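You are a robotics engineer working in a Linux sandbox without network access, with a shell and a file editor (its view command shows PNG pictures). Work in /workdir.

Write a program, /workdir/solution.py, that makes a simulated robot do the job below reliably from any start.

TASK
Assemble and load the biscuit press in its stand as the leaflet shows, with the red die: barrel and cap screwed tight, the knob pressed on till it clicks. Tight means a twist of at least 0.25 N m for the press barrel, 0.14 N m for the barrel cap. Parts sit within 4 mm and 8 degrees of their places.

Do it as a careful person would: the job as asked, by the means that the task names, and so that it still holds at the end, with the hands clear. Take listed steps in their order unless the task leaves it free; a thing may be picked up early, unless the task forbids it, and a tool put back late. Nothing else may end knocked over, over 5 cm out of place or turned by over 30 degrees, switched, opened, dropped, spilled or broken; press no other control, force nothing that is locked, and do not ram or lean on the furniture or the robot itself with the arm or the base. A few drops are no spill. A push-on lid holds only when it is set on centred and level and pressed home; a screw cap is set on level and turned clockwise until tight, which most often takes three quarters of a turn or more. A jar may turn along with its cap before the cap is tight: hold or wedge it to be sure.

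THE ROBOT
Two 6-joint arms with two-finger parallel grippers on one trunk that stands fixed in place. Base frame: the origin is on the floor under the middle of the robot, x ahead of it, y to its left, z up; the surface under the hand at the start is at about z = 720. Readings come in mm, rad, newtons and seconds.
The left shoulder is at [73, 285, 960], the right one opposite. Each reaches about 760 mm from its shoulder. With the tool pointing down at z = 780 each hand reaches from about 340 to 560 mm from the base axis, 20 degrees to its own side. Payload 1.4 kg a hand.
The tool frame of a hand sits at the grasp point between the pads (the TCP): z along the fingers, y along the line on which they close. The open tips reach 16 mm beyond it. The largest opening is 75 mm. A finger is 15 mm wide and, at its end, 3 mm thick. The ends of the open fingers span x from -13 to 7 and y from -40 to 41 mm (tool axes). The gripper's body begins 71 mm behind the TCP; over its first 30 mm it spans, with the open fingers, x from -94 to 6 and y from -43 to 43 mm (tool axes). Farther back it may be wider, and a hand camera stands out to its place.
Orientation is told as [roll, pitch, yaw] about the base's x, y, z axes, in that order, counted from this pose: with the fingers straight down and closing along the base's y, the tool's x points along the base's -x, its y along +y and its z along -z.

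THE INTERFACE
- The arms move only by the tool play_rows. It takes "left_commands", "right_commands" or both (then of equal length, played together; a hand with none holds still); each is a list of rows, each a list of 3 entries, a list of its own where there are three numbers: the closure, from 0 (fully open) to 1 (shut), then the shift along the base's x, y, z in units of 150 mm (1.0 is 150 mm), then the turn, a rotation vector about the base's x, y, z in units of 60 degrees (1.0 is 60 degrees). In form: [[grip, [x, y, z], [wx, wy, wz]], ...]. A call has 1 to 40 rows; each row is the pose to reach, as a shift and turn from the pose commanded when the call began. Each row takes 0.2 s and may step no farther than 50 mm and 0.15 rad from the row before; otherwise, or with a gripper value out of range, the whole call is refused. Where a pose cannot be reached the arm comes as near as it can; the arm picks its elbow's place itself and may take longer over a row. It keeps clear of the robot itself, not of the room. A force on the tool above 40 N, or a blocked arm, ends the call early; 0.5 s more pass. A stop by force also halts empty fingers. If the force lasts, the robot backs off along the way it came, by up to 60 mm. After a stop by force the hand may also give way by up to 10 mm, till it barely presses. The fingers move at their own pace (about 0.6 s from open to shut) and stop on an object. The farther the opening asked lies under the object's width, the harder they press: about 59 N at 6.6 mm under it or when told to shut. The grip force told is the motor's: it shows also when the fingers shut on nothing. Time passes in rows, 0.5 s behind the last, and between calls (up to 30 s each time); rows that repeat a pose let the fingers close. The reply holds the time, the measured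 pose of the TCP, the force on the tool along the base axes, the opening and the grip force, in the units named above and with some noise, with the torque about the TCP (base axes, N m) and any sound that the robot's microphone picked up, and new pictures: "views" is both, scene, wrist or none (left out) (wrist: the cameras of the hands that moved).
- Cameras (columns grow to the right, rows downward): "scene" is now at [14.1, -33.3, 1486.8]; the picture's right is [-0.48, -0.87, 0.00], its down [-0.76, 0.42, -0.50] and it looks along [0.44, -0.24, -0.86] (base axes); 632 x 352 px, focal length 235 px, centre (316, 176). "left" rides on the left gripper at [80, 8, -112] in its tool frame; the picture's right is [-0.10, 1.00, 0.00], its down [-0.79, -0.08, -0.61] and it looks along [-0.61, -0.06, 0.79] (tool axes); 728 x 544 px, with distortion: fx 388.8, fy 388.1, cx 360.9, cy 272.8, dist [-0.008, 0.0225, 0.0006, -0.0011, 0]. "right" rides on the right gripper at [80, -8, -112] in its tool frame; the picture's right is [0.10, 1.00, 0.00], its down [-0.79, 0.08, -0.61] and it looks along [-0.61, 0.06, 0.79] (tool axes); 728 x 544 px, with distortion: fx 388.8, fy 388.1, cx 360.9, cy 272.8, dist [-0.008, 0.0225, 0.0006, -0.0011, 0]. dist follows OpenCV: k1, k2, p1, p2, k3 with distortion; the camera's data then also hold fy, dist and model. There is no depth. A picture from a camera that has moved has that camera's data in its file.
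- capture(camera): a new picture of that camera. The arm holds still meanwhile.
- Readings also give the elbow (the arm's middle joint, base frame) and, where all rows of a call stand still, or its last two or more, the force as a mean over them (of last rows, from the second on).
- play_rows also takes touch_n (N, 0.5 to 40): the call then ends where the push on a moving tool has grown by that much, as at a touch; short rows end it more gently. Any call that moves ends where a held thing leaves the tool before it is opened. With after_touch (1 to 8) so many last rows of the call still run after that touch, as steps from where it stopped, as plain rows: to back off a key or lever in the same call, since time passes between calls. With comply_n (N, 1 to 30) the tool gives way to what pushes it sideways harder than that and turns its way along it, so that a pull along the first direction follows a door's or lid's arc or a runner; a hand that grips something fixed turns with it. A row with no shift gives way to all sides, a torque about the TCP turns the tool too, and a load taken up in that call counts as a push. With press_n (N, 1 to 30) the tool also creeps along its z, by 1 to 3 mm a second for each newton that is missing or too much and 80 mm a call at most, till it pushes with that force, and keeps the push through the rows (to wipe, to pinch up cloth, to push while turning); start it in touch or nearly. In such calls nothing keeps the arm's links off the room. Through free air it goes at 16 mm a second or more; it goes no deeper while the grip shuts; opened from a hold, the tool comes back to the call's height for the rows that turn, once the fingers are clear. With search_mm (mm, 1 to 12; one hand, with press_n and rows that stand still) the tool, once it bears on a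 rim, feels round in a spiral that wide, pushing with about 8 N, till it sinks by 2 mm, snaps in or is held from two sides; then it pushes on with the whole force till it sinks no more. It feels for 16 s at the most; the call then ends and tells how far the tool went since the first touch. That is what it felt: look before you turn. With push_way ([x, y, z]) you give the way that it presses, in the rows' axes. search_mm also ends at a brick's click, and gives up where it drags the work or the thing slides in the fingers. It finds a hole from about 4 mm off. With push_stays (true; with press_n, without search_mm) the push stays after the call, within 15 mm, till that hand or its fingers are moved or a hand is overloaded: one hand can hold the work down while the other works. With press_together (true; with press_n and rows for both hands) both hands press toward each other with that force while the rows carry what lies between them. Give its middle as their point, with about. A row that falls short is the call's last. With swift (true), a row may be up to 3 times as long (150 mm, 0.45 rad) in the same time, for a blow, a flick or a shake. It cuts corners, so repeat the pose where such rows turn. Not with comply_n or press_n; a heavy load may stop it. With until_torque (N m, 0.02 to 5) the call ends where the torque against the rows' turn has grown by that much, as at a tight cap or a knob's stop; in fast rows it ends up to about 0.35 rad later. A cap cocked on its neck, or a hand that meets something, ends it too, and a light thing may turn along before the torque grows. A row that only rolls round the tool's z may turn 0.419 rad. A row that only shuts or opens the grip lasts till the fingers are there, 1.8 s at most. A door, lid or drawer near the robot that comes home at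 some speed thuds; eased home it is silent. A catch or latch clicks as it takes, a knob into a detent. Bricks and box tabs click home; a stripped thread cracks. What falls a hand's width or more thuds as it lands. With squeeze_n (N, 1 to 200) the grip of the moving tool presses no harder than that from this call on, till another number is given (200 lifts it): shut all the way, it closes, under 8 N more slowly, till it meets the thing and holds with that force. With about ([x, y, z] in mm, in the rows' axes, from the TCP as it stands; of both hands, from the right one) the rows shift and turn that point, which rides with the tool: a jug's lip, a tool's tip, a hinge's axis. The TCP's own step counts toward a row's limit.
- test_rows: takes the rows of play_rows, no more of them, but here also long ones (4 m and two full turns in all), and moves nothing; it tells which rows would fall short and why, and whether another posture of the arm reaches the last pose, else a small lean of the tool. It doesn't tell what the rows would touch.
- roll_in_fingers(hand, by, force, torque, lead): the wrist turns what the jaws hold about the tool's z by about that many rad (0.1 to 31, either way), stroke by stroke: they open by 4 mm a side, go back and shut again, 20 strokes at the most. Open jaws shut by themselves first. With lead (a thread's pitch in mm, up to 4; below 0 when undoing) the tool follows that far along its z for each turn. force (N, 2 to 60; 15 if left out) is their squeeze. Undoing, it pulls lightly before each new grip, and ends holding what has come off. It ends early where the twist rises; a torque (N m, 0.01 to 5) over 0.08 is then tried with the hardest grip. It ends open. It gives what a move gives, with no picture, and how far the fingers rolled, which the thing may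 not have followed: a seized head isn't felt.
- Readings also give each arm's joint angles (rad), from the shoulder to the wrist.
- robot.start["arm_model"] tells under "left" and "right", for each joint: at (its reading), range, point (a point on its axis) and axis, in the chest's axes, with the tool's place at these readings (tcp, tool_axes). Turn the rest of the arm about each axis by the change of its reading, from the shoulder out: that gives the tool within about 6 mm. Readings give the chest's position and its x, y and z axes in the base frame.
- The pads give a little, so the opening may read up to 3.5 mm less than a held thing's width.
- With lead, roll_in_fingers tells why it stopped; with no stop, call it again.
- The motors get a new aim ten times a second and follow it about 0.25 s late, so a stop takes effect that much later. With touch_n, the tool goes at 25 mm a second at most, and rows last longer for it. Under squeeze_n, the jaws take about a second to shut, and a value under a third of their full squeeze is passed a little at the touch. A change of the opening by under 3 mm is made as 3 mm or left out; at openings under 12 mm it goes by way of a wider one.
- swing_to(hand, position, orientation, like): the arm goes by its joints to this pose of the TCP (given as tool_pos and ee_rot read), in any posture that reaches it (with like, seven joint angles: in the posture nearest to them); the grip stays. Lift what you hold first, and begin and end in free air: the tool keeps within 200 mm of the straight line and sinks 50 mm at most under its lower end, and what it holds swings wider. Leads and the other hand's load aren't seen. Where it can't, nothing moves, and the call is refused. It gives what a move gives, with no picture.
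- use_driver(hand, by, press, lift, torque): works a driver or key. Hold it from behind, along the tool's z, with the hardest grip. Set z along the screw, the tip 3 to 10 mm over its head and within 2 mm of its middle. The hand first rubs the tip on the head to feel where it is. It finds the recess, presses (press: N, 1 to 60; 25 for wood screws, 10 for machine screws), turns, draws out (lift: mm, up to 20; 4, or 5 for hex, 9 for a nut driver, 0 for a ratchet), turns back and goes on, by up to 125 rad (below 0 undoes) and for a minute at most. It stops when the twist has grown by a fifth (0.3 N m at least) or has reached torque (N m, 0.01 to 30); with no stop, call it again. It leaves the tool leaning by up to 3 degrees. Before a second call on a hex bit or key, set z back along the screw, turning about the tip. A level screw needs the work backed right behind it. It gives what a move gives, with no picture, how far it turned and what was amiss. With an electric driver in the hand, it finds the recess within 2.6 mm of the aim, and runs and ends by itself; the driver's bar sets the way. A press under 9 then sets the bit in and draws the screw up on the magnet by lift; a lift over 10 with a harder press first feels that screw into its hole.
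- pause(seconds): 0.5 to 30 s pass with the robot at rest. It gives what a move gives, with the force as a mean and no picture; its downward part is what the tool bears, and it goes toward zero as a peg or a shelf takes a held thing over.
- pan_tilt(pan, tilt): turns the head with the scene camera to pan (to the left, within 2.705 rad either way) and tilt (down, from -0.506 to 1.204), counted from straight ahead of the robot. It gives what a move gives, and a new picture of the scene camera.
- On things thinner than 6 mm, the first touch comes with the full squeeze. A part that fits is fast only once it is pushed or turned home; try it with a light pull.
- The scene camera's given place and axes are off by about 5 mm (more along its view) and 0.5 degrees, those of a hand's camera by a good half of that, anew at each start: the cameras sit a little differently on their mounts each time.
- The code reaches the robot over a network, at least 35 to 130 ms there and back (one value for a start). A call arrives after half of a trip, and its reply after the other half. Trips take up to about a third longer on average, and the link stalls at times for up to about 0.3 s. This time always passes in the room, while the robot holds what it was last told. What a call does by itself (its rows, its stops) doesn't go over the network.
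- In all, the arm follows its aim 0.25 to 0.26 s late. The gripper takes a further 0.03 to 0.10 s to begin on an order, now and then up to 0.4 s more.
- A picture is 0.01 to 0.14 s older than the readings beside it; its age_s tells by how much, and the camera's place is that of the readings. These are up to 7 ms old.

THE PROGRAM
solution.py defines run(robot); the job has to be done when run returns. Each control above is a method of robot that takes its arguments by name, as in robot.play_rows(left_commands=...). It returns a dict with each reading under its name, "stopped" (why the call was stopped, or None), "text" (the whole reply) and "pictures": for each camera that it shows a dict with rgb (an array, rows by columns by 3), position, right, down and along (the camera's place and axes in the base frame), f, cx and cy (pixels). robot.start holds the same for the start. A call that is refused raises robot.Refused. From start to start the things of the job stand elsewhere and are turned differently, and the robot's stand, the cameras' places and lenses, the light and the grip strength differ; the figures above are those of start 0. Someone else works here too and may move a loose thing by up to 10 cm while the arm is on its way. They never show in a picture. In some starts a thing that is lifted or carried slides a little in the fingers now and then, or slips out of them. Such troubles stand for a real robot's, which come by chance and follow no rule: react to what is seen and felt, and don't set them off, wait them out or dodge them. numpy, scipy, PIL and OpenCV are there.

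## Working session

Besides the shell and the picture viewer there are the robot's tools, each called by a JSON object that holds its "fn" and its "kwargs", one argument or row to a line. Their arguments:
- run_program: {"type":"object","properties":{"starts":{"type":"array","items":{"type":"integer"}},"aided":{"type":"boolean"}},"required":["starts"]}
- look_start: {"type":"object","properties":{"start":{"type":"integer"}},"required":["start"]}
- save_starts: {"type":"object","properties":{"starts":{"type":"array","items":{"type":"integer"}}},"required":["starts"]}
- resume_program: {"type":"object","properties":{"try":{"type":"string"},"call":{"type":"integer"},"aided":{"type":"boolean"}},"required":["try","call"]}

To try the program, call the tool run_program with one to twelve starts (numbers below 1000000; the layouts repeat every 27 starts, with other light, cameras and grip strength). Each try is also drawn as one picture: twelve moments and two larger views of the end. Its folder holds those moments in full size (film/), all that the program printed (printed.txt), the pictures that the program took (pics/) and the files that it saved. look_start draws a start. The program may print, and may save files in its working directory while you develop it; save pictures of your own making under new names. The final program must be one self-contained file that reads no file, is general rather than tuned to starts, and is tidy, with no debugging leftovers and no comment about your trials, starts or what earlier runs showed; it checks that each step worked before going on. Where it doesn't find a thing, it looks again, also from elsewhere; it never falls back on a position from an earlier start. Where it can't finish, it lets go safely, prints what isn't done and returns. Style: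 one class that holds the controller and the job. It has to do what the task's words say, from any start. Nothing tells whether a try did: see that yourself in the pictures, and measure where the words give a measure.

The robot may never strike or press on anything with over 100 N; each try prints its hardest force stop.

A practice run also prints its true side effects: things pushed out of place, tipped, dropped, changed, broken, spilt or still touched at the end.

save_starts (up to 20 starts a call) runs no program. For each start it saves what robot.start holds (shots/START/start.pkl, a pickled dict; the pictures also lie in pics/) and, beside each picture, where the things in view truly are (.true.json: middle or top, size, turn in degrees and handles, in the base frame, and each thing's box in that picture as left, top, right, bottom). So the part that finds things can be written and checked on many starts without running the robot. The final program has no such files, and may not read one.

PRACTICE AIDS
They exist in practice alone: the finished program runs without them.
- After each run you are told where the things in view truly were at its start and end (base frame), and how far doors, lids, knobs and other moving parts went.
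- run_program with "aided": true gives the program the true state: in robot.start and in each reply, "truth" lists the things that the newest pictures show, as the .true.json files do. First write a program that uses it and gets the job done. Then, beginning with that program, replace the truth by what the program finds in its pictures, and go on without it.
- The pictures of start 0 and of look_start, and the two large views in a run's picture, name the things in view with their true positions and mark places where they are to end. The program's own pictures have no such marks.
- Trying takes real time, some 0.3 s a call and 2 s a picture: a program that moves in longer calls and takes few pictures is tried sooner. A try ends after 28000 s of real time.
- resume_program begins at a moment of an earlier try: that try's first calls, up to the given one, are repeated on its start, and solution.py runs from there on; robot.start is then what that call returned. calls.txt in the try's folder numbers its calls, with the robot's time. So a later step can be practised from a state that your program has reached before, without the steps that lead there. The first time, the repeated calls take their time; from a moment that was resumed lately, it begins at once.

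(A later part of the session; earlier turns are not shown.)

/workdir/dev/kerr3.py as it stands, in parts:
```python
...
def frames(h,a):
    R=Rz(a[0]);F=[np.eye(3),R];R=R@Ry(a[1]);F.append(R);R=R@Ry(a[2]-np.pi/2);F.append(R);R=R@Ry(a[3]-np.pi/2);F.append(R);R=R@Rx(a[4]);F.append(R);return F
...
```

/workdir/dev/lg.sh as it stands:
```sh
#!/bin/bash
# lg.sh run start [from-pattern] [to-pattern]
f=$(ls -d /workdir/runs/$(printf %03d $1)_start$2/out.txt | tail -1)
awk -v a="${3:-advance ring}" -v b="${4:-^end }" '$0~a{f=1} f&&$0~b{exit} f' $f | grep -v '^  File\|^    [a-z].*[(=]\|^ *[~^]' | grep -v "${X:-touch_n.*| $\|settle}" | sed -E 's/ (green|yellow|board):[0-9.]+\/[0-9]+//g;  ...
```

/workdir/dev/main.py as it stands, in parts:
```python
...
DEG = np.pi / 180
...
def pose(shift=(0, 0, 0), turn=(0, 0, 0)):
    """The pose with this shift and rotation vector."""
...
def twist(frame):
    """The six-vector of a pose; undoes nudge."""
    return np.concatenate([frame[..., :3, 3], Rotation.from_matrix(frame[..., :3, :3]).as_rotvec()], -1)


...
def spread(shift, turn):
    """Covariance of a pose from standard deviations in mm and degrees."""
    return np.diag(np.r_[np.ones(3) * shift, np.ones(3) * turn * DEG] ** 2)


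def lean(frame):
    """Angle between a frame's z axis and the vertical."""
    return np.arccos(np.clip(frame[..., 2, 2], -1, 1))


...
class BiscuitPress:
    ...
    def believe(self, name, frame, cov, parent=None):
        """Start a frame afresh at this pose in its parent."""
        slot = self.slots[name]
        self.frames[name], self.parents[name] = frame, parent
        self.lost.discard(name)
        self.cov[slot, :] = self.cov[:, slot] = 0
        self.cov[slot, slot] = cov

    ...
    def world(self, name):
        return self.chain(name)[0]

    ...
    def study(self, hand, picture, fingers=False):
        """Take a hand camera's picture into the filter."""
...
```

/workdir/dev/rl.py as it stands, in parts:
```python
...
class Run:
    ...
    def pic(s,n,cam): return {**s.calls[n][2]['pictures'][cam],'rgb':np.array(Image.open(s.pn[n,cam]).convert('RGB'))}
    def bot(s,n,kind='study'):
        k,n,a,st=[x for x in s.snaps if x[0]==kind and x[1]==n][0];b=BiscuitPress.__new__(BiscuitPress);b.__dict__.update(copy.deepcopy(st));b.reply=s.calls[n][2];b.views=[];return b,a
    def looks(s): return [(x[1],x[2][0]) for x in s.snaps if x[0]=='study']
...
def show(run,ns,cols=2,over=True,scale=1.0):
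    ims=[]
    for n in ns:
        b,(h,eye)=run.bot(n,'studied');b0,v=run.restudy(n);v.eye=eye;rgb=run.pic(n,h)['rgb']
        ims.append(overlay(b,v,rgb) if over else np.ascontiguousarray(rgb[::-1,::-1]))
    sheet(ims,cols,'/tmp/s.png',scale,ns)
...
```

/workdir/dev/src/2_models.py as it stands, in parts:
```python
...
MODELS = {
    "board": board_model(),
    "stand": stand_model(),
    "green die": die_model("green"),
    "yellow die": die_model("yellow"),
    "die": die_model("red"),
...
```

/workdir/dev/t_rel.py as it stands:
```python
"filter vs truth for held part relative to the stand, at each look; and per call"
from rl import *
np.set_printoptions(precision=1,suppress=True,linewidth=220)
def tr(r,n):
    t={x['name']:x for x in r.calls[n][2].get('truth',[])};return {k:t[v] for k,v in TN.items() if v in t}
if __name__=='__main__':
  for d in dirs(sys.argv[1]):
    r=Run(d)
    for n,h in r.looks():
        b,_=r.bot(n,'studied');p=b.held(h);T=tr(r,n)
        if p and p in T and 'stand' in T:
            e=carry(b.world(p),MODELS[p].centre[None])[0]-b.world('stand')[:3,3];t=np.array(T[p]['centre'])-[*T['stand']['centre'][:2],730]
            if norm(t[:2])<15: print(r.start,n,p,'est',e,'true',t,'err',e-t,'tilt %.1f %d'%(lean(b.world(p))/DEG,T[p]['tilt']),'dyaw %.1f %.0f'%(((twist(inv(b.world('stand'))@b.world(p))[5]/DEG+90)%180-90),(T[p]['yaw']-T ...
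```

```bash
cd /workdir/dev && W=170 X='touch_n.*| $\|until_torque.*| $' ./lg.sh 15 6 'advance barrel' 'locate dough' | sed -E 's/ (knob|plunger):[0-9.]+\/[0-9]+//g' | head -130
```

```text
#76 t183 advance barrel
#76 t183 plan barrel -> R{hand=right cost=3.16 spot=None} 0.2s
#76 t183 pick barrel R{hand=right cost=3.16 spot=None}
   #78 look right stand:0.75/1 cap:0.91/3 !barrel:0.05/1
#78 t191 advance barrel
#78 t191 locate barrel
   #81 look right stand:0.55/0 die:0.56/1 cap:0.75/2 !ring:0.22/11
   #83 look right stand:0.65/1 dough:0.79/10 cap:0.93/2 ring:0.50/0
#83 t202 find barrel 2 views 0.55 -> True 2.6s
#83 t202 plan barrel -> R{hand=right cost=3.20 spot=None} 0.2s
#83 t202 pick barrel R{hand=right cost=3.20 spot=None}
   #85 look right cap:0.85/0 barrel:0.62/0
   #87 look right cap:0.92/1 barrel:0.66/1
   #89 look right barrel:0.66/1
   #93 right 1 {'squeeze_n': 60} F [2.2, 1.8, -0.9] M [0.06, 0.03, -0.03] w 53.6 54.4 | 
   #95 look right stand:0.73/0 barrel:0.66/0
#95 t230 advance barrel
#95 t230 insert right barrel
   #98 look right stand:0.49/4 die:0.63/0 dough:0.62/0 barrel:0.70/0 ring:0.45/5
   #101 look right stand:0.64/3 dough:0.72/0 barrel:0.68/0 ring:0.47/1
#106 t259 enter right barrel 3.14 24.30 -> True 14.5s
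#110 t263 check_seat right barrel 3.14
   #111 look right stand:0.67/1 barrel:0.70/1
#111 t264 advance barrel
   in_place barrel True xy [-0.2  0.4] h 20.5 lean 0.1
#111 t264 screw barrel
   #113 look right !stand:0.05/8 cap:0.57/3 !barrel:0.33/10 !ring:0.10/3
   #118 right 1 {'squeeze_n': 12} F [1.1, -0.3, 0.4] M [0.0, -0.09, -0.02] w 53.6 12.7 | 
   #124 look right !stand:0.10/5 !yellow:0.03/0 cap:0.44/1 barrel:0.65/31 !ring:0.12/7
   #129 right 1 {'squeeze_n': 12} F [-0.4, 0.5, -0.2] M [0.01, -0.06, 0.03] w 53.6 12.2 | 
   #135 look right !stand:0.18/13 !yellow:0.00/0 cap:0.37/1 barrel:0.68/9 !ring:0.12/7
   #140 right 1 {'squeeze_n': 12} F [0.3, 0.9, 0.7] M [0.04, -0.06, 0.0] w 53.6 14.2 | 
   #146 look right stand:0.62/11 !yellow:0.01/0 cap:0.45/1 barrel:0.74/10 !ring:0.33/2
   #151 right 1 {'squeeze_n': 12} F [-1.7, -2.9, 1.4] M [-0.02, -0.02, 0.02] w 54.0 12.7 | 
   #157 look right stand:0.53/4 !yellow:0.08/0 cap:0.38/0 barrel:0.71/2 ring:0.38/4
   #162 right 1 {'squeeze_n': 12} F [-0.6, 0.0, -0.5] M [0.04, -0.12, -0.02] w 53.6 14.2 | 
   #168 look right stand:0.62/7 !yellow:0.04/0 cap:0.37/0 barrel:0.79/1 !ring:0.32/1
   #173 right 1 {'squeeze_n': 12} F [0.8, 0.1, 1.4] M [-0.02, -0.04, -0.02] w 53.6 14.3 | 
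   #179 look right stand:0.63/7 !yellow:0.06/0 cap:0.46/0 barrel:0.71/0 !ring:0.35/1
   #184 right 1 {'squeeze_n': 12} F [0.7, -0.1, 0.4] M [0.02, 0.03, 0.01] w 53.6 12.2 | 
   #190 look right stand:0.60/8 !yellow:0.03/0 cap:0.48/0 barrel:0.79/0 !ring:0.30/1
   #195 right 1 {'squeeze_n': 12} F [0.8, -0.6, 0.3] M [0.0, -0.05, 0.02] w 53.2 11.8 | 
   #196 right 40 {'until_torque': 0.2} F [1.5, 1.1, 1.0] M [0.05, -0.01, -0.04] w 53.2 11.7 | STOP row 39 (right hand): the torque grew by the amount asked
   #197 right 1 {'squeeze_n': 60} F [-1.1, -0.2, 1.0] M [0.02, -0.08, -0.02] w 52.8 53.6 | 
      #198 bear 12.0 0.50 F [0.9, -1.1, 12.0] M [0.18, -0.14, 0.36] off [ -3.7 -11.3 -11.4] [-1.8  2.  -1.4] z 814.0 dyaw -1.36 
      #199 bear 12.0 0.50 F [-1.4, -2.3, 10.5] M [0.15, -0.23, 0.38] off [ -3.4 -11.4 -11.6] [-1.7  2.3 -1. ] z 813.8 dyaw -0.99 
      #200 bear 12.0 0.50 F [-1.1, -2.3, 11.8] M [0.1, -0.22, 0.41] off [ -3.5 -11.5 -11.6] [-1.6  2.1 -0.8] z 813.8 dyaw -0.75 
      #201 bear 12.0 0.50 F [-1.9, -2.6, 12.0] M [-0.1, -0.17, 0.4] off [ -3.4 -11.5 -11.6] [-1.6  2.3 -0.5] z 813.8 dyaw -0.45 
      #202 bear 12.0 0.50 F [-1.2, -1.9, 12.1] M [-0.13, -0.15, 0.42] off [ -3.3 -11.6 -11.5] [-1.5  2.4 -0.3] z 813.9 dyaw -0.25 
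      #203 bear 12.0 0.50 F [-1.2, -2.5, 10.3] M [-0.04, -0.21, 0.48] off [ -3.1 -11.6 -11.5] [-1.6  2.4 -0.3] z 813.9 dyaw -0.26 
      #204 bear 12.0 0.50 F [-1.2, -1.4, 10.8] M [-0.19, -0.16, 0.33] off [ -3.1 -11.6 -11.5] [-1.6  2.4 -0.3] z 813.9 dyaw -0.23 
      #205 bear 12.0 0.50 F [-2.0, -2.0, 10.9] M [-0.14, -0.14, 0.4] off [ -3.  -11.6 -11.5] [-1.6  2.4 -0.3] z 813.8 dyaw -0.28 
      #206 bear 12.0 0.50 F [0.7, -1.4, 12.8] M [0.05, -0.14, 0.51] off [ -3.1 -11.2 -11.4] [-1.7  2.2 -0.4] z 814.0 dyaw -0.39 
      #207 bear 12.0 0.50 F [-0.5, -1.5, 11.7] M [-0.11, -0.26, 0.44] off [ -3.2 -11.3 -11.4] [-1.7  2.3 -0.4] z 814.0 dyaw -0.32 
      #208 bear 12.0 0.50 F [1.9, -1.7, 11.5] M [-0.08, -0.24, 0.52] off [ -2.9 -11.1 -11.3] [-1.6  2.3 -0.4] z 814.1 dyaw -0.32 
      #209 bear 12.0 0.50 F [1.0, -0.5, 11.6] M [-0.21, -0.18, 0.41] off [ -2.9 -11.3 -11.6] [-1.7  2.2 -0.2] z 813.8 dyaw -0.17 
      #210 bear 12.0 0.50 F [-0.2, -1.3, 12.0] M [-0.1, -0.14, 0.44] off [ -3.  -11.2 -11.6] [-1.8  2.1 -0.3] z 813.8 dyaw -0.22 
      #211 bear 12.0 0.50 F [0.6, -1.5, 12.0] M [-0.22, -0.15, 0.4] off [ -3.1 -11.2 -11.6] [-1.7  2.1 -0.1] z 813.8 dyaw -0.09 
#211 t543 tighten right barrel [ 636.  -123.6  762.2]<1 [-4.2 -7.3 63.2]<135 -> True 54.5s
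   #215 look right !stand:0.09/0 dough:0.72/28 !barrel:0.09/20 !ring:0.03/1
#215 t548 advance dough
#215 t548 plan dough -> R{hand=right cost=3.27 spot=None} 0.2s
#215 t548 pick dough R{hand=right cost=3.27 spot=None}
   #218 look right !stand:0.10/5 dough:0.78/13 !barrel:0.32/21 !ring:0.09/0
   #220 look right !stand:0.09/8 dough:0.80/14 !barrel:0.32/26 !ring:0.09/2
   #222 look right !stand:0.13/9 dough:0.81/10 !barrel:0.22/20 !ring:0.07/1
   #224 right 1 {'squeeze_n': 4} F [4.8, 0.1, 0.3] M [-0.01, 0.1, 0.0] w 34.2 8.6 | 
   #226 look right !stand:0.15/13 dough:0.67/18 !barrel:0.19/2 !ring:0.05/1
#226 t565 advance dough
#226 t565 insert right dough
   #228 look right dough:0.49/1 !barrel:0.03/0
#228 t570 advance dough
#228 t570 locate stand
   #230 look right !dough:0.02/0
   #232 look right !dough:0.08/1
#232 t580 find stand 2 views 0.55 -> False 1.6s
   #235 look left !green:0.30/3 cap:0.78/2
   #237 look left cap:0.84/1
   #239 look left
   #242 look right !dough:0.00/0 cap:0.75/2
   #244 look right !dough:0.01/0 cap:0.75/0
   #246 look right !dough:0.01/0 cap:1.00/2
#246 t609 find stand 8 views 0.40 -> True 4.5s
#246 t609 insert right dough
   #248 look right !dough:0.05/9 barrel:0.52/1
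#248 t619 set_down right dough ([409.4 -71.5 730. ]<0,[ 406.  -131.4  730. ]<0,[ 467.6 -104.9  730. ]<0,[442.7 -13.3 730. ]<0)
   #250 look right stand:0.53/1 !dough:0.18/34 barrel:0.47/0 ring:0.36/0
   #258 look right stand:0.63/6 !dough:0.34/11 barrel:0.57/1 ring:0.41/2
#258 t638 advance dough
#258 t638 plan dough -> R{hand=right cost=3.07 spot=None} 0.2s
#258 t638 pick dough R{hand=right cost=3.07 spot=None}
   #260 look right stand:0.54/4 dough:0.35/16 cap:0.76/24 barrel:0.54/2 ring:0.39/0
#261 t643 advance dough
#261 t643 plan dough -> R{hand=right cost=3.13 spot=None} 0.2s
#261 t643 pick dough R{hand=right cost=3.13 spot=None}
   #263 look right stand:0.56/3 !dough:0.06/0 barrel:0.70/0 ring:0.39/1
#263 t647 advance dough
```

```bash
cd /workdir/dev && export OMP_NUM_THREADS=1 OPENBLAS_NUM_THREADS=1; python - <<'E'
from t_rel import *
r=Run(15,6)
show(r,[113,124,190,215],2)
for n in [110,111,112,113,114,117,118,119,120,121,124,135,146,190,194,195,196,197,198,211,212,213,214,215,218]:
    T=tr(r,n);c=r.calls[n][2];print(n,[(T[k]['centre'],T[k]['yaw'],T[k]['tilt']) for k in ('barrel','stand') if k in T],c['right_tool_pos'],np.round(c['right_joint angles'],2).tolist(),c['right_wrist_force'])
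for n in (111,113,124,135,146,190,215):
    b,_=r.bot(n,'studied');print(n,b.world('stand')[:3,3],b.world('barrel')[:3,3],lean(b.world('barrel'))/DEG,b.world('board')[:3,3])
E
```

```text
110 [([637.0, -131.0, 816.0], -92.0, 0), ([637.0, -131.0, 744.0], -167.0, 0)] [623.7, -128.8, 889.1] [0.31, 0.65, 0.0, 1.7, -0.29, 1.66, 0.07] [-0.9, 0.5, -0.7]
111 [([637.0, -131.0, 816.0], -92.0, 0), ([637.0, -131.0, 744.0], -167.0, 0)] [623.7, -128.8, 888.8] [0.31, 0.66, 0.0, 1.7, -0.29, 1.66, 0.07] [0.6, -0.5, -0.8]
112 [([637.0, -131.0, 816.0], -92.0, 0), ([637.0, -131.0, 744.0], -167.0, 0)] [634.4, -133.1, 870.7] [0.15, 1.17, 0.0, 0.56, 0.95, 0.88, -0.95] [0.4, -0.3, 0.0]
113 [([637.0, -131.0, 816.0], -92.0, 0), ([637.0, -131.0, 744.0], -167.0, 0)] [634.4, -133.1, 870.6] [0.15, 1.17, 0.0, 0.56, 0.95, 0.88, -0.95] [0.0, 0.7, -0.3]
114 [([637.0, -131.0, 816.0], -92.0, 0), ([637.0, -131.0, 744.0], -167.0, 0)] [635.7, -122.3, 839.2] [0.17, 1.28, 0.0, 0.45, 0.97, 0.87, -0.98] [-4.2, -0.9, 0.9]
117 [([637.0, -131.0, 816.0], -92.0, 0), ([637.0, -131.0, 744.0], -167.0, 0)] [634.4, -123.2, 833.4] [0.17, 1.29, 0.0, 0.47, 0.96, 0.87, -0.98] [3.1, 1.2, -0.9]
118 [([637.0, -131.0, 816.0], -93.0, 0), ([637.0, -131.0, 744.0], -167.0, 0)] [635.9, -122.3, 834.8] [0.17, 1.31, 0.0, 0.41, 0.99, 0.87, -0.99] [1.1, -0.3, 0.4]
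119 [([644.0, -131.0, 817.0], 170.0, 5), ([638.0, -131.0, 744.0], -167.0, 2)] [632.0, -117.9, 830.8] [0.42, 1.04, 0.0, 0.98, 0.51, 2.14, 0.69] [-2.1, -2.4, 3.1]
120 [([641.0, -133.0, 818.0], 154.0, 4), ([637.0, -131.0, 744.0], -167.0, 0)] [634.0, -107.7, 834.7] [0.45, 1.29, 0.0, 0.47, 0.95, 2.27, 1.01] [-6.6, -3.4, 1.5]
121 [([641.0, -133.0, 818.0], 154.0, 4), ([637.0, -131.0, 744.0], -167.0, 0)] [633.7, -107.5, 835.1] [0.45, 1.28, 0.0, 0.47, 0.94, 2.26, 1.0] [-0.9, -0.9, 0.1]
124 [([637.0, -131.0, 815.0], 155.0, 0), ([637.0, -131.0, 744.0], -167.0, 0)] [635.1, -120.1, 839.0] [0.17, 1.29, 0.0, 0.44, 0.98, 0.88, -0.98] [-1.2, -0.5, 0.3]
135 [([638.0, -131.0, 814.0], 42.0, 0), ([637.0, -130.0, 744.0], -167.0, 0)] [636.0, -117.0, 838.2] [0.18, 1.34, 0.0, 0.34, 1.03, 0.88, -0.97] [0.0, 0.8, 0.3]
146 [([638.0, -130.0, 813.0], -67.0, 0), ([638.0, -130.0, 744.0], -167.0, 0)] [635.7, -112.7, 837.9] [0.19, 1.33, 0.0, 0.36, 1.01, 0.88, -0.97] [0.6, 0.6, -0.1]
190 [([639.0, -129.0, 810.0], -162.0, 0), ([638.0, -129.0, 744.0], -167.0, 0)] [638.3, -113.2, 835.1] [0.18, 1.35, 0.0, 0.34, 1.01, 0.88, -0.97] [0.5, 0.0, 0.7]
194 [([639.0, -129.0, 810.0], -162.0, 0), ([638.0, -129.0, 744.0], -167.0, 0)] [637.7, -117.3, 832.2] [0.18, 1.39, 0.0, 0.27, 1.05, 0.89, -0.96] [-0.7, -0.1, 0.1]
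195 [([638.0, -129.0, 810.0], -163.0, 0), ([638.0, -129.0, 744.0], -167.0, 0)] [638.7, -116.6, 833.3] [0.18, 1.35, 0.0, 0.34, 1.01, 0.89, -0.97] [0.8, -0.6, 0.3]
196 [([647.0, -128.0, 810.0], 104.0, 6), ([640.0, -129.0, 744.0], -167.0, 5)] [638.3, -117.6, 828.7] [0.42, 1.05, 0.0, 1.0, 0.44, 2.12, 0.59] [1.5, 1.1, 1.0]
197 [([647.0, -128.0, 810.0], 104.0, 6), ([640.0, -129.0, 744.0], -167.0, 5)] [638.2, -117.5, 828.5] [0.42, 1.05, 0.0, 1.0, 0.44, 2.12, 0.59] [-1.1, -0.2, 1.0]
198 [([647.0, -129.0, 809.0], 102.0, 6), ([640.0, -129.0, 745.0], -167.0, 6)] [635.1, -116.3, 821.2] [0.42, 1.05, 0.0, 1.01, 0.45, 2.12, 0.62] [0.9, -1.1, 12.0]
211 [([647.0, -129.0, 809.0], 98.0, 6), ([641.0, -129.0, 744.0], -168.0, 6)] [636.0, -115.6, 820.7] [0.42, 1.11, 0.0, 0.9, 0.56, 2.17, 0.72] [0.6, -1.5, 12.0]
212 [([647.0, -129.0, 809.0], 98.0, 6), ([641.0, -129.0, 744.0], -168.0, 6)] [639.0, -117.2, 827.2] [0.42, 1.1, 0.0, 0.9, 0.55, 2.18, 0.71] [3.1, 3.1, 2.4]
213 [([639.0, -129.0, 809.0], 98.0, 0), ([639.0, -129.0, 744.0], -168.0, 0)] [637.6, -117.5, 824.3] [0.42, 1.1, 0.0, 0.9, 0.55, 2.18, 0.71] [0.3, -0.1, -0.3]
214 [([639.0, -129.0, 809.0], 98.0, 0), ([639.0, -129.0, 744.0], -168.0, 0)] [636.1, -117.8, 875.3] [0.42, 1.08, 0.0, 0.74, 0.75, 2.17, 0.71] [-1.9, -0.7, -2.0]
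215 [([639.0, -129.0, 809.0], 98.0, 0), ([639.0, -129.0, 744.0], -168.0, 0)] [636.0, -117.6, 875.0] [0.42, 1.08, 0.0, 0.74, 0.75, 2.17, 0.71] [-1.4, -0.1, 0.2]
218 [([639.0, -129.0, 809.0], 98.0, 0), ([639.0, -129.0, 744.0], -168.0, 0)] [583.9, -262.2, 858.9] [0.06, 0.56, 0.0, 1.8, -0.06, 1.51, -0.07] [-0.6, 0.6, 0.3]
111 [ 628.3 -140.1  729.2] [ 628.  -139.7  766.2] 0.11728298027469802 [505.8  43.7 730. ]
113 [ 627.9 -139.9  729.1] [ 627.5 -139.5  766.2] 0.14686208537654563 [505.4  43.8 730. ]
124 [ 632.7 -129.9  729.3] [ 632.9 -128.7  767.7] 0.9885803294526583 [505.2  43.9 730. ]
135 [ 633.8 -125.9  730.5] [ 634.8 -124.   767.6] 1.2343287994346865 [505.1  43.9 730. ]
146 [ 634.8 -124.1  732.4] [ 635.4 -123.   766.2] 0.9871646647003138 [505.1  44.  730. ]
190 [ 635.9 -123.8  732.3] [ 636.5 -122.9  762.2] 0.912533633699991 [505.1  44.  730. ]
215 [ 635.7 -123.3  732.7] [ 636.2 -122.5  761.7] 0.9680473486944341 [504.7  44.3 730. ]
```

View /tmp/s.png

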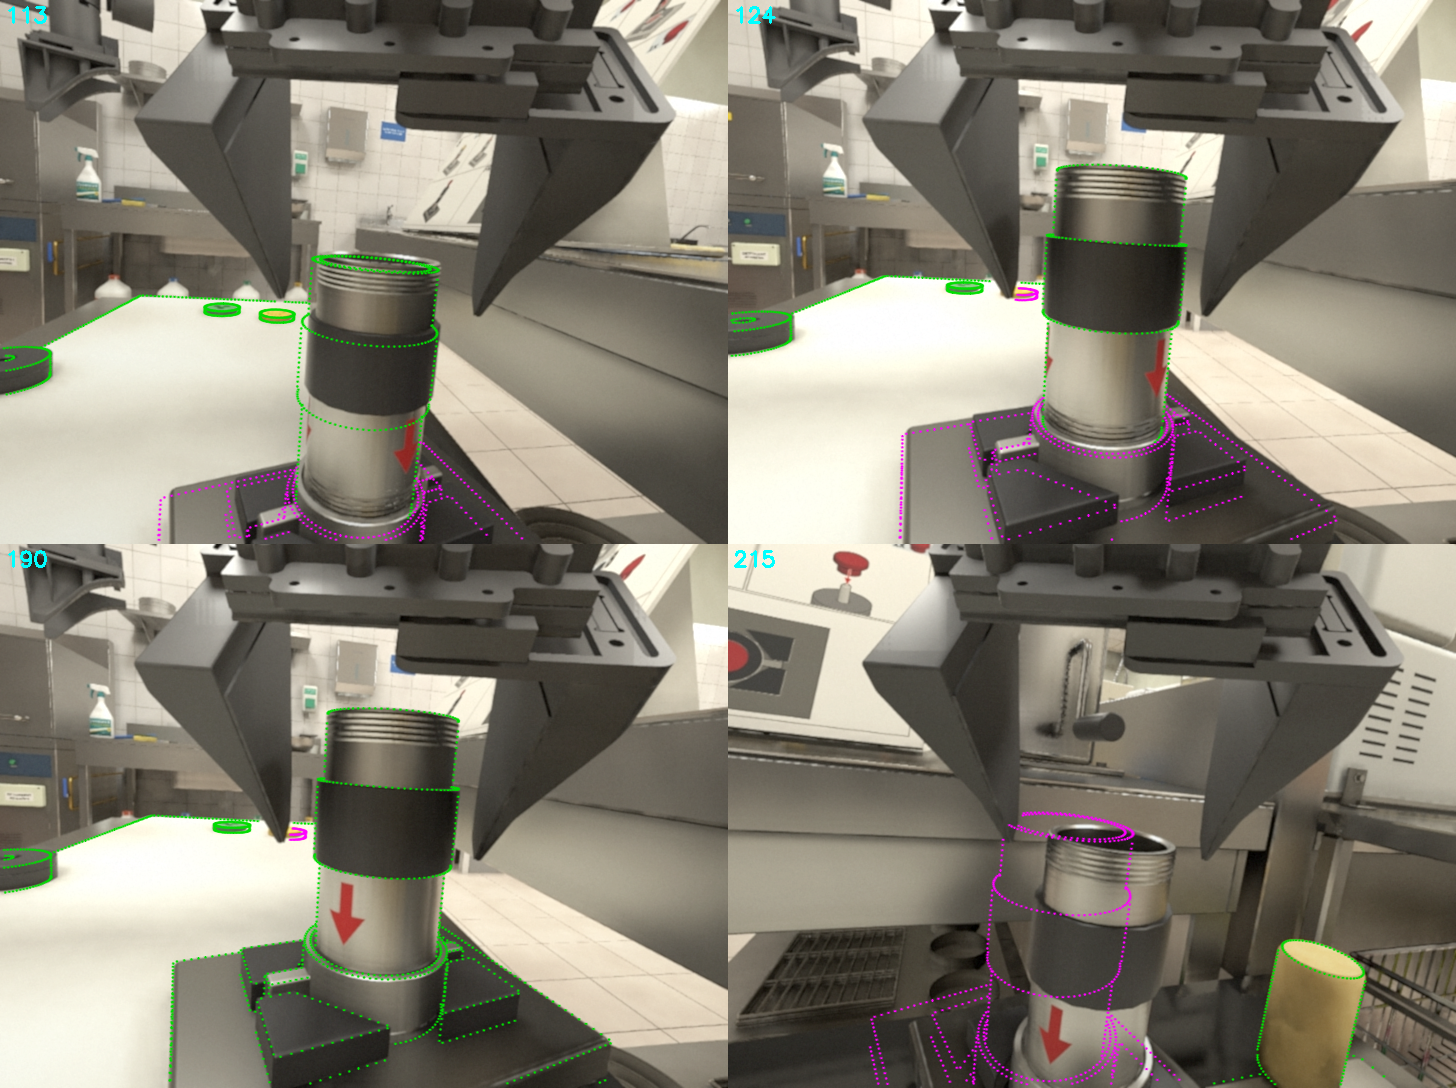

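```bash
cd /workdir/dev && export OMP_NUM_THREADS=1 OPENBLAS_NUM_THREADS=1; cat kerr3.py | head -60; cat > t_inn.py <<'E'
"camera pose per look, measured freely against the scene as known at call REF; saved for arm-model fitting"
from t_rel import *
def free_poses(r,ref,looks,names=None):
    b0,_=r.bot(ref,'studied');out=[]
    for n,h in looks:
        b,_=r.bot(n);b.lost=set()
        for k in list(b.frames):
            if k in MODELS:
                if k in b0.frames and b0.parents[k] in(None,'board') and b.parents[k]==b0.parents[k] and (names is None or k in names): b.believe(k,b0.frames[k],spread(.15,.02),b0.parents[k])
                else: b.lost.add(k)
            else: b.believe(k,b0.frames[k],spread(.001,.0001),b0.parents[k])
        pred=b.world(h);b.believe((h,'tool'),b0.frames[h,'tool'],spread(5,1));b.believe((h,'jitter'),pose(),spread(.01,.01));pred=b.world(h)
        v=b.study(h,r.pic(n,h));s=b.slots[h,'tool']
        out.append((n,h,b.joints[h].copy(),b.play[h],b.world(h),pred,b.cov[s,s].copy(),{k:round(x.support,2) for k,x in v.seen.items() if x.good}))
    return out
if __name__=='__main__':
    r=Run(*map(int,sys.argv[1:3]));ref=int(sys.argv[3])
    for n,h,q,pl,T,P,C,seen in free_poses(r,ref,[x for x in r.looks() if int(sys.argv[4])<=x[0]<=int(sys.argv[5])]):
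        J=np.array(r.calls[n][2][h+'_joint angles'])
        print(n,h[0],np.array2string(q,precision=2),'err',(T-P)[:3,3],np.array2string(twist(T@inv(P))[3:]/DEG,precision=2),'sd',np.sqrt(np.diag(C))[:3].max().round(1),' '.join(k[:3] for k in seen),(q-(J[[0,1,3,4,5,6]]-[0,0,0,0,np.pi/2,0]))/DEG)
E
python t_inn.py 15 6 111 14 230
```

```text
import sys;sys.path.insert(0,'/workdir/dev')
from kerr import *
from scipy.optimize import minimize
DATA=[]
def frames(h,a):
    R=Rz(a[0]);F=[np.eye(3),R];R=R@Ry(a[1]);F.append(R);R=R@Ry(a[2]-np.pi/2);F.append(R);R=R@Ry(a[3]-np.pi/2);F.append(R);R=R@Rx(a[4]);F.append(R);return F
for s in [9,3,24]:
  L=load(7 if s!=18 else 4,s)
  for h in SIDE:
    Q=[canon(h,l[2][h+'_joint angles']) for l in L];play=np.zeros(6);PL=[play]
    for a,b in zip(Q,Q[1:]): play=np.clip(play-(b-a)/0.005,-1,1);PL.append(play)
    W=[w for w in V if w.s==s and w.h==h and w.i>0];F={};B=[];C=[];JJ=[]
    for w in W:
        q=ik(h,w.Tr[:3,3],w.Tr[:3,:3]);p,R,P,Ax=fk(h,q,True);c=w.Tn[:3,3];Rc=w.Tn[:3,:3]
        Jq=np.r_[Rc.T@np.cross(Ax,c-P).T,Rc.T@Ax.T];tau=grav(h,q);fr=frames(h,q)
        f=dict(off=Jq*.03,mountp=np.eye(6)[:,:3]*2,mountr=np.eye(6)[:,3:]*.003,play1=(Jq*PL[w.i])[:,:1]*.003,play=(Jq*PL[w.i])[:,1:]*.002,flexw=(Jq*tau)[:,3:]*.01,flex=(Jq*tau)[:,1:3]*.001,sgn=(Jq*np.tanh(tau/0.05))[:,3:]*.003,
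          sc=np.c_[Jq*np.sin(q),Jq*np.cos(q)]*.003,sc2=np.c_[Jq*np.sin(2*q),Jq*np.cos(2*q)]*.002,
          link=np.hstack([np.r_[Rc.T@x,np.zeros((3,3))] for x in fr]),
          tilt=np.hstack([np.r_[Rc.T@np.cross(x.T,c-pp).T,Rc.T@x] for x,pp in zip(fr,P)])*.003)
        for k in f:F.setdefault(k,[]).append(f[k])
        B.append(lg(inv(w.Tn)@w.T));C.append(w.C);JJ.append(Jq)
    from scipy.linalg import block_diag as bd
    K={k:np.vstack(x)@np.vstack(x).T for k,x in F.items()};K['vis']=bd(*C)
    for j in range(6):K['n%d'%j]=bd(*[np.outer(x[:,j],x[:,j])*np.radians(.1)**2 for x in JJ])
    K['np']=np.diag(np.tile([1,1,1,0,0,0.],len(W)))*.1
    DATA.append((K,np.concatenate(B),F))
ks=list(DATA[0][0])
def nll(x):
    t=0;g=np.zeros(len(x))
    for K,y,F in DATA:
        S=sum(np.exp(2*a)*K[k] for a,k in zip(x,ks));Si=np.linalg.inv(S);al=Si@y;t+=.5*y@al+.5*np.linalg.slogdet(S)[1];M=Si-np.outer(al,al)
        g+=[np.exp(2*a)*(M*K[k]).sum() for a,k in zip(x,ks)]
    return t,g
r=minimize(nll,np.zeros(len(ks)),jac=True,method='L-BFGS-B',bounds=[(-4,3)]*len(ks));print(r.fun,{k:round(float(np.exp(a)),2) for k,a in zip(ks,r.x)})
for K,y,F in DATA:
    S=sum(np.exp(2*a)*K[k] for a,k in zip(r.x,ks));al=np.linalg.solve(S,y)
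    print(*[(k,np.exp(2*r.x[ks.index(k)])*np.vstack(F[k]).T@al*u) for k,u in [('play1',.003*57),('play',.002*57),('sgn',.003*57),('flexw',.57),('flex',.057)]])
16 r [ 0.31  0.82  1.06  0.9  -0.01  0.57] err [-1.  -0.1  2.2] [-0.07  0.06  0.04] sd 0.7 sta boa [ 0.  -0.   0.1 -0.1 -1.2 64.9]
18 r [ 0.28  0.89  0.94  0.91 -0.   -0.62] err [-0.7  0.7 -0.5] [-0.27 -0.3  -0.32] sd 0.7 sta boa [ -0.    0.1  -0.1   0.1  -0.6 -70.6]
20 r [ 0.67  0.59  1.21  1.13 -0.01 -0.05] err [-1.6  3.7  1.9] [-0.32  0.11 -0.38] sd 0.8 sta boa [-0.   0.1 -0.   0.  -1.4 -5.7]
22 r [ 0.42  0.29  1.64  1.01 -0.01 -0.05] err [-0.1 -0.4 -0.3] [-0.05 -0.03 -0.03] sd 0.7 sta boa [-0.   0.   0.  -0.  -1.  -5.6]
24 r [ 0.08  0.15  1.8   0.98 -0.01 -0.05] err [-0.2  0.3 -2.2] [ 0.07 -0.28  0.05] sd 1.2 sta boa [-0.  -0.   0.1  0.1 -1.1 -5.2]
26 r [ 0.69  0.58  1.76  0.65 -0.51 -1.34] err [ 0.   0.1 -0.1] [-0.02  0.02  0.  ] sd 0.5 sta boa kno dou plu [  -0.     0.    -0.1   -0.   -58.2 -153.6]
28 r [ 0.65  0.66  1.78  0.51 -0.51 -1.3 ] err [0.2 0.1 0. ] [-0.01  0.03  0.  ] sd 0.5 sta boa kno dou plu [   0.     0.1   -0.1    0.1  -58.3 -149. ]
30 r [ 0.62  0.71  1.79  0.44 -0.51 -1.26] err [ 0.2 -0.5 -0. ] [0.03 0.07 0.02] sd 0.5 sta boa kno dou plu [   0.     0.     0.1   -0.   -58.1 -144.8]
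35 r [ 0.62  0.65  1.77  0.53 -0.5  -1.26] err [-0.1 -0.1 -0.5] [-0.02  0.06 -0.03] sd 0.5 sta boa kno dou [  -0.1   -0.     0.     0.1  -57.2 -144.4]
37 r [ 0.3   1.11  0.81  0.67 -0.05 -0.1 ] err [-0.4  0.7 -0. ] [-0.16 -0.15 -0.25] sd 0.8 sta boa dou [  0.    0.1  -0.2   0.2  -5.5 -11. ]
40 r [ 0.29  1.12  0.88  0.57 -0.03 -0.08] err [-1.5  0.4  1.2] [-0.47 -0.29 -0.48] sd 0.8 sta boa dou [-0.  -0.1  0.2 -0.2 -3.4 -8.8]
50 r [ 0.3   1.08  0.79  0.7  -0.03 -0.08] err [-0.   0.  -0.1] [-0.13 -0.   -0.2 ] sd 0.8 sta boa dou [ 0.  -0.1  0.   0.1 -3.5 -8.9]
52 r [1.03 1.02 1.02 0.73 0.16 1.28] err [-0.6  0.1 -0.5] [-0.18 -0.26  0.06] sd 0.7 boa gre cap [  0.   -0.1   0.1  -0.1  18.7 146.9]
54 r [1.05 1.07 1.06 0.6  0.15 1.27] err [0.1 0.1 0.5] [-0.1  -0.19  0.12] sd 0.7 boa gre cap [ -0.    0.   -0.    0.1  17.6 145.7]
56 r [1.06 1.15 0.99 0.59 0.15 1.27] err [-0.2  0.   0.5] [-0.24 -0.26  0.17] sd 0.7 boa cap [ -0.    0.   -0.   -0.   17.4 145.2]
61 r [1.05 1.11 0.95 0.68 0.15 1.26] err [ 0.3 -0.2 -0.1] [-0.24 -0.12  0.07] sd 0.7 boa gre cap [  0.   -0.1   0.1  -0.1  17.2 144.9]
63 r [ 0.3   1.11  0.81  0.67 -0.04 -0.08] err [-0.2 -0.3 -0.8] [-0.2   0.02 -0.29] sd 0.8 sta boa dou [ 0.  -0.1  0.1 -0.1 -4.8 -9.7]
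66 r [ 0.3   1.13  0.85  0.6  -0.03 -0.08] err [-2.1  0.6  0.3] [-0.67 -0.99 -0.7 ] sd 0.8 sta boa dou [-0.   0.  -0.   0.1 -3.8 -9.4]
76 r [ 0.3   1.1   0.72  0.76 -0.03 -0.09] err [-0.3 -0.2 -0.1] [ 0.   -0.05 -0.04] sd 0.8 sta boa dou [-0.  -0.   0.  -0.  -3.6 -9.9]
78 r [ 1.    0.96  1.3   0.77 -0.65  1.63] err [ 0.  -0.2  0.3] [ 0.13  0.12 -0.03] sd 0.9 sta boa cap [ -0.   -0.    0.1  -0.1 -74.4 187.1]
81 r [ 0.57  0.87  0.84  1.21 -0.02  0.55] err [-0.8  0.6  0.4] [-0.07 -0.09  0.01] sd 0.7 sta boa gre yel cap [ 0.   0.   0.1 -0.  -2.  63.3]
83 r [ 0.53  0.54  1.45  0.76 -0.   -0.62] err [-0.5  0.4 -0.4] [-0.06 -0.09 -0.1 ] sd 0.6 sta boa gre yel dou cap plu [ -0.   -0.1   0.   -0.1  -0.2 -71. ]
85 r [ 0.96  1.11  0.93  0.98 -0.52  1.66] err [ 0.4 -0.3  0.2] [ 0.25  0.27 -0.  ] sd 0.9 boa cap [  0.    0.1  -0.2   0.2 -60.  190.4]
87 r [ 0.92  1.16  0.97  0.88 -0.52  1.71] err [-0.3  0.5 -0.1] [ 0.03  0.02 -0.02] sd 3.8 cap [ -0.    0.    0.    0.  -59.4 195.8]
89 r [ 0.9   1.2   0.97  0.82 -0.52  1.73] err [0. 0. 0.] [-0. -0.  0.] sd 5.0  [  0.    0.   -0.1   0.1 -59.6 198.7]
95 r [ 0.9   1.17  0.95  0.9  -0.52  1.73] err [ 1.  -1.2 -0.8] [ 0.04  0.43 -0.11] sd 2.0 sta boa [ -0.    0.   -0.2   0.1 -59.2 198.6]
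98 r [ 0.31  0.7   1.71 -0.32 -0.08 -0.07] err [-4.1 -3.4  2.4] [0.43 0.14 0.11] sd 0.9 sta boa [ 0.   0.  -0.   0.1 -9.2 -7.7]
101 r [ 0.31  0.76  1.74 -0.43 -0.08 -0.07] err [-0.5 -0.3  0.3] [ 0.   -0.02  0.03] sd 0.8 sta boa dou [-0.  -0.   0.  -0.1 -8.8 -8.6]
111 r [ 0.31  0.66  1.7  -0.29 -0.08 -0.07] err [0. 0. 0.] [-0.  0.  0.] sd 5.0  [ 0.  -0.   0.  -0.2 -9.6 -8.4]
113 r [0.15 1.17 0.55 0.95 0.69 0.95] err [ -0.3 -10.6  -1.8] [-0.03  0.18 -0.99] sd 1.6 boa gre yel cap [  0.    0.1  -0.3   0.1  79.  109. ]
124 r [0.17 1.29 0.44 0.98 0.7  0.98] err [ 17.5 -30.7   0.9] [-0.42  1.23 -0.94] sd 1.8 boa cap [ -0.    0.   -0.1   0.1  79.7 112.7]
135 r [0.18 1.35 0.32 1.04 0.69 0.97] err [ 13.7 -24.8  -1.4] [-0.54  1.01 -0.87] sd 1.8 boa gre cap [ -0.    0.7  -1.4   0.8  78.6 111.4]
146 r [0.19 1.33 0.36 1.01 0.69 0.97] err [ 12.5 -26.1  -0.3] [-0.52  0.89 -0.85] sd 1.2 boa gre cap [ -0.   -0.1   0.2  -0.   78.6 111.6]
157 r [0.18 1.34 0.34 1.02 0.69 0.97] err [18.4 -9.7  6.5] [-1.77  1.66 -0.92] sd 4.0 boa [ -0.   -0.9   1.9  -1.1  78.8 110.9]
168 r [0.18 1.32 0.4  0.98 0.69 0.97] err [ 13.9 -30.4  -0.6] [-0.51  1.15 -1.09] sd 1.7 boa cap [ -0.   -0.6   1.2  -0.7  79.  111.1]
179 r [0.19 1.33 0.36 1.   0.68 0.96] err [ 17.8 -27.9   1.8] [-0.75  0.91 -0.47] sd 1.4 boa gre cap [  0.    0.1  -0.2   0.2  78.  109.9]
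190 r [0.18 1.35 0.34 1.01 0.69 0.97] err [ 17.5 -31.4   1.5] [-0.66  0.92 -0.56] sd 1.3 boa gre cap [ -0.   -0.1   0.3  -0.1  78.6 110.9]
215 r [ 0.42  1.08  0.74  0.75 -0.6  -0.71] err [-3.3  1.8 -3. ] [-0.95 -1.04 -0.31] sd 1.7 dou [ -0.    0.1  -0.2   0.1 -69.  -81.8]
218 r [ 0.06  0.56  1.8  -0.06  0.06  0.07] err [ 0.4 -5.   0.8] [ 0.19 -0.1   1.63] sd 0.8 sta [ 0.   0.  -0.   0.   7.2  7.8]
220 r [ 0.06  0.71  1.67 -0.07  0.07  0.07] err [-0.4 -4.1  1.5] [-0.21 -0.06  1.15] sd 0.8 sta [-0.  -0.  -0.1  0.1  7.8  7.8]
222 r [ 0.06  0.8   1.57 -0.05  0.07  0.06] err [-1.  -4.1  1.4] [-0.17 -0.03  0.88] sd 0.8 sta [ 0.   0.   0.  -0.   8.5  7.4]
226 r [0.06 0.76 1.55 0.04 0.08 0.07] err [-1.7 -5.3  1.3] [-0.25  0.29  0.99] sd 0.8 sta [-0.  -0.  -0.  -0.   8.7  7.5]
228 r [ 0.33  0.79  0.94  0.61 -0.05 -0.07] err [0. 0. 0.] [ 0. -0. -0.] sd 5.0  [-0.   0.1 -0.2  0.1 -5.8 -8.3]
230 r [ 0.34  0.83  0.97  0.95 -0.03  0.54] err [-2.  -4.5  1.9] [-0.01  0.13  1.29] sd 0.7 sta boa [ 0.   0.  -0.2  0.2 -3.  62.2]
```

```bash
cd /workdir; wc -l dev/src/*.py; ls dev runs | head -120
```

```text
  205 dev/src/1_geometry.py
  170 dev/src/2_models.py
  243 dev/src/3_vision.py
  222 dev/src/4_filter.py
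  173 dev/src/5_finding.py
  157 dev/src/6_motion.py
  110 dev/src/7_planning.py
  315 dev/src/8_job.py
    3 dev/src/9_run.py
 1598 total
dev:
__pycache__
ba.pkl
ba.py
base.py
build.py
cal1.py
ed.py
fake.py
fing.pkl
fing.py
geo.py
harness.py
kerr.py
kerr2.py
kerr3.py
kin.py
lg.sh
logs.py
main.py
ov.py
rl.py
sheet.py
src
t_board.py
t_body.py
t_body2.py
t_dbg.py
t_filter.py
t_find.py
t_inn.py
t_lag.py
t_match.py
t_plan.py
t_rel.py
t_sup.py
truths.py
vis.py
x_body.py
x_kp.py
x_lag.py
x_survey.py

runs:
003_start4
004_start18
005_start18
006_start18
007_start24
007_start3
007_start9
008_start3
008_start9
009_start1
009_start10
009_start15
009_start19
009_start22
009_start4
010_start1
010_start12
010_start24
010_start3
011_start12
011_start3
012_start24
012_start26
012_start4
012_start5
013_start5
014_start13
015_start26
015_start3
015_start6
015_start8
```

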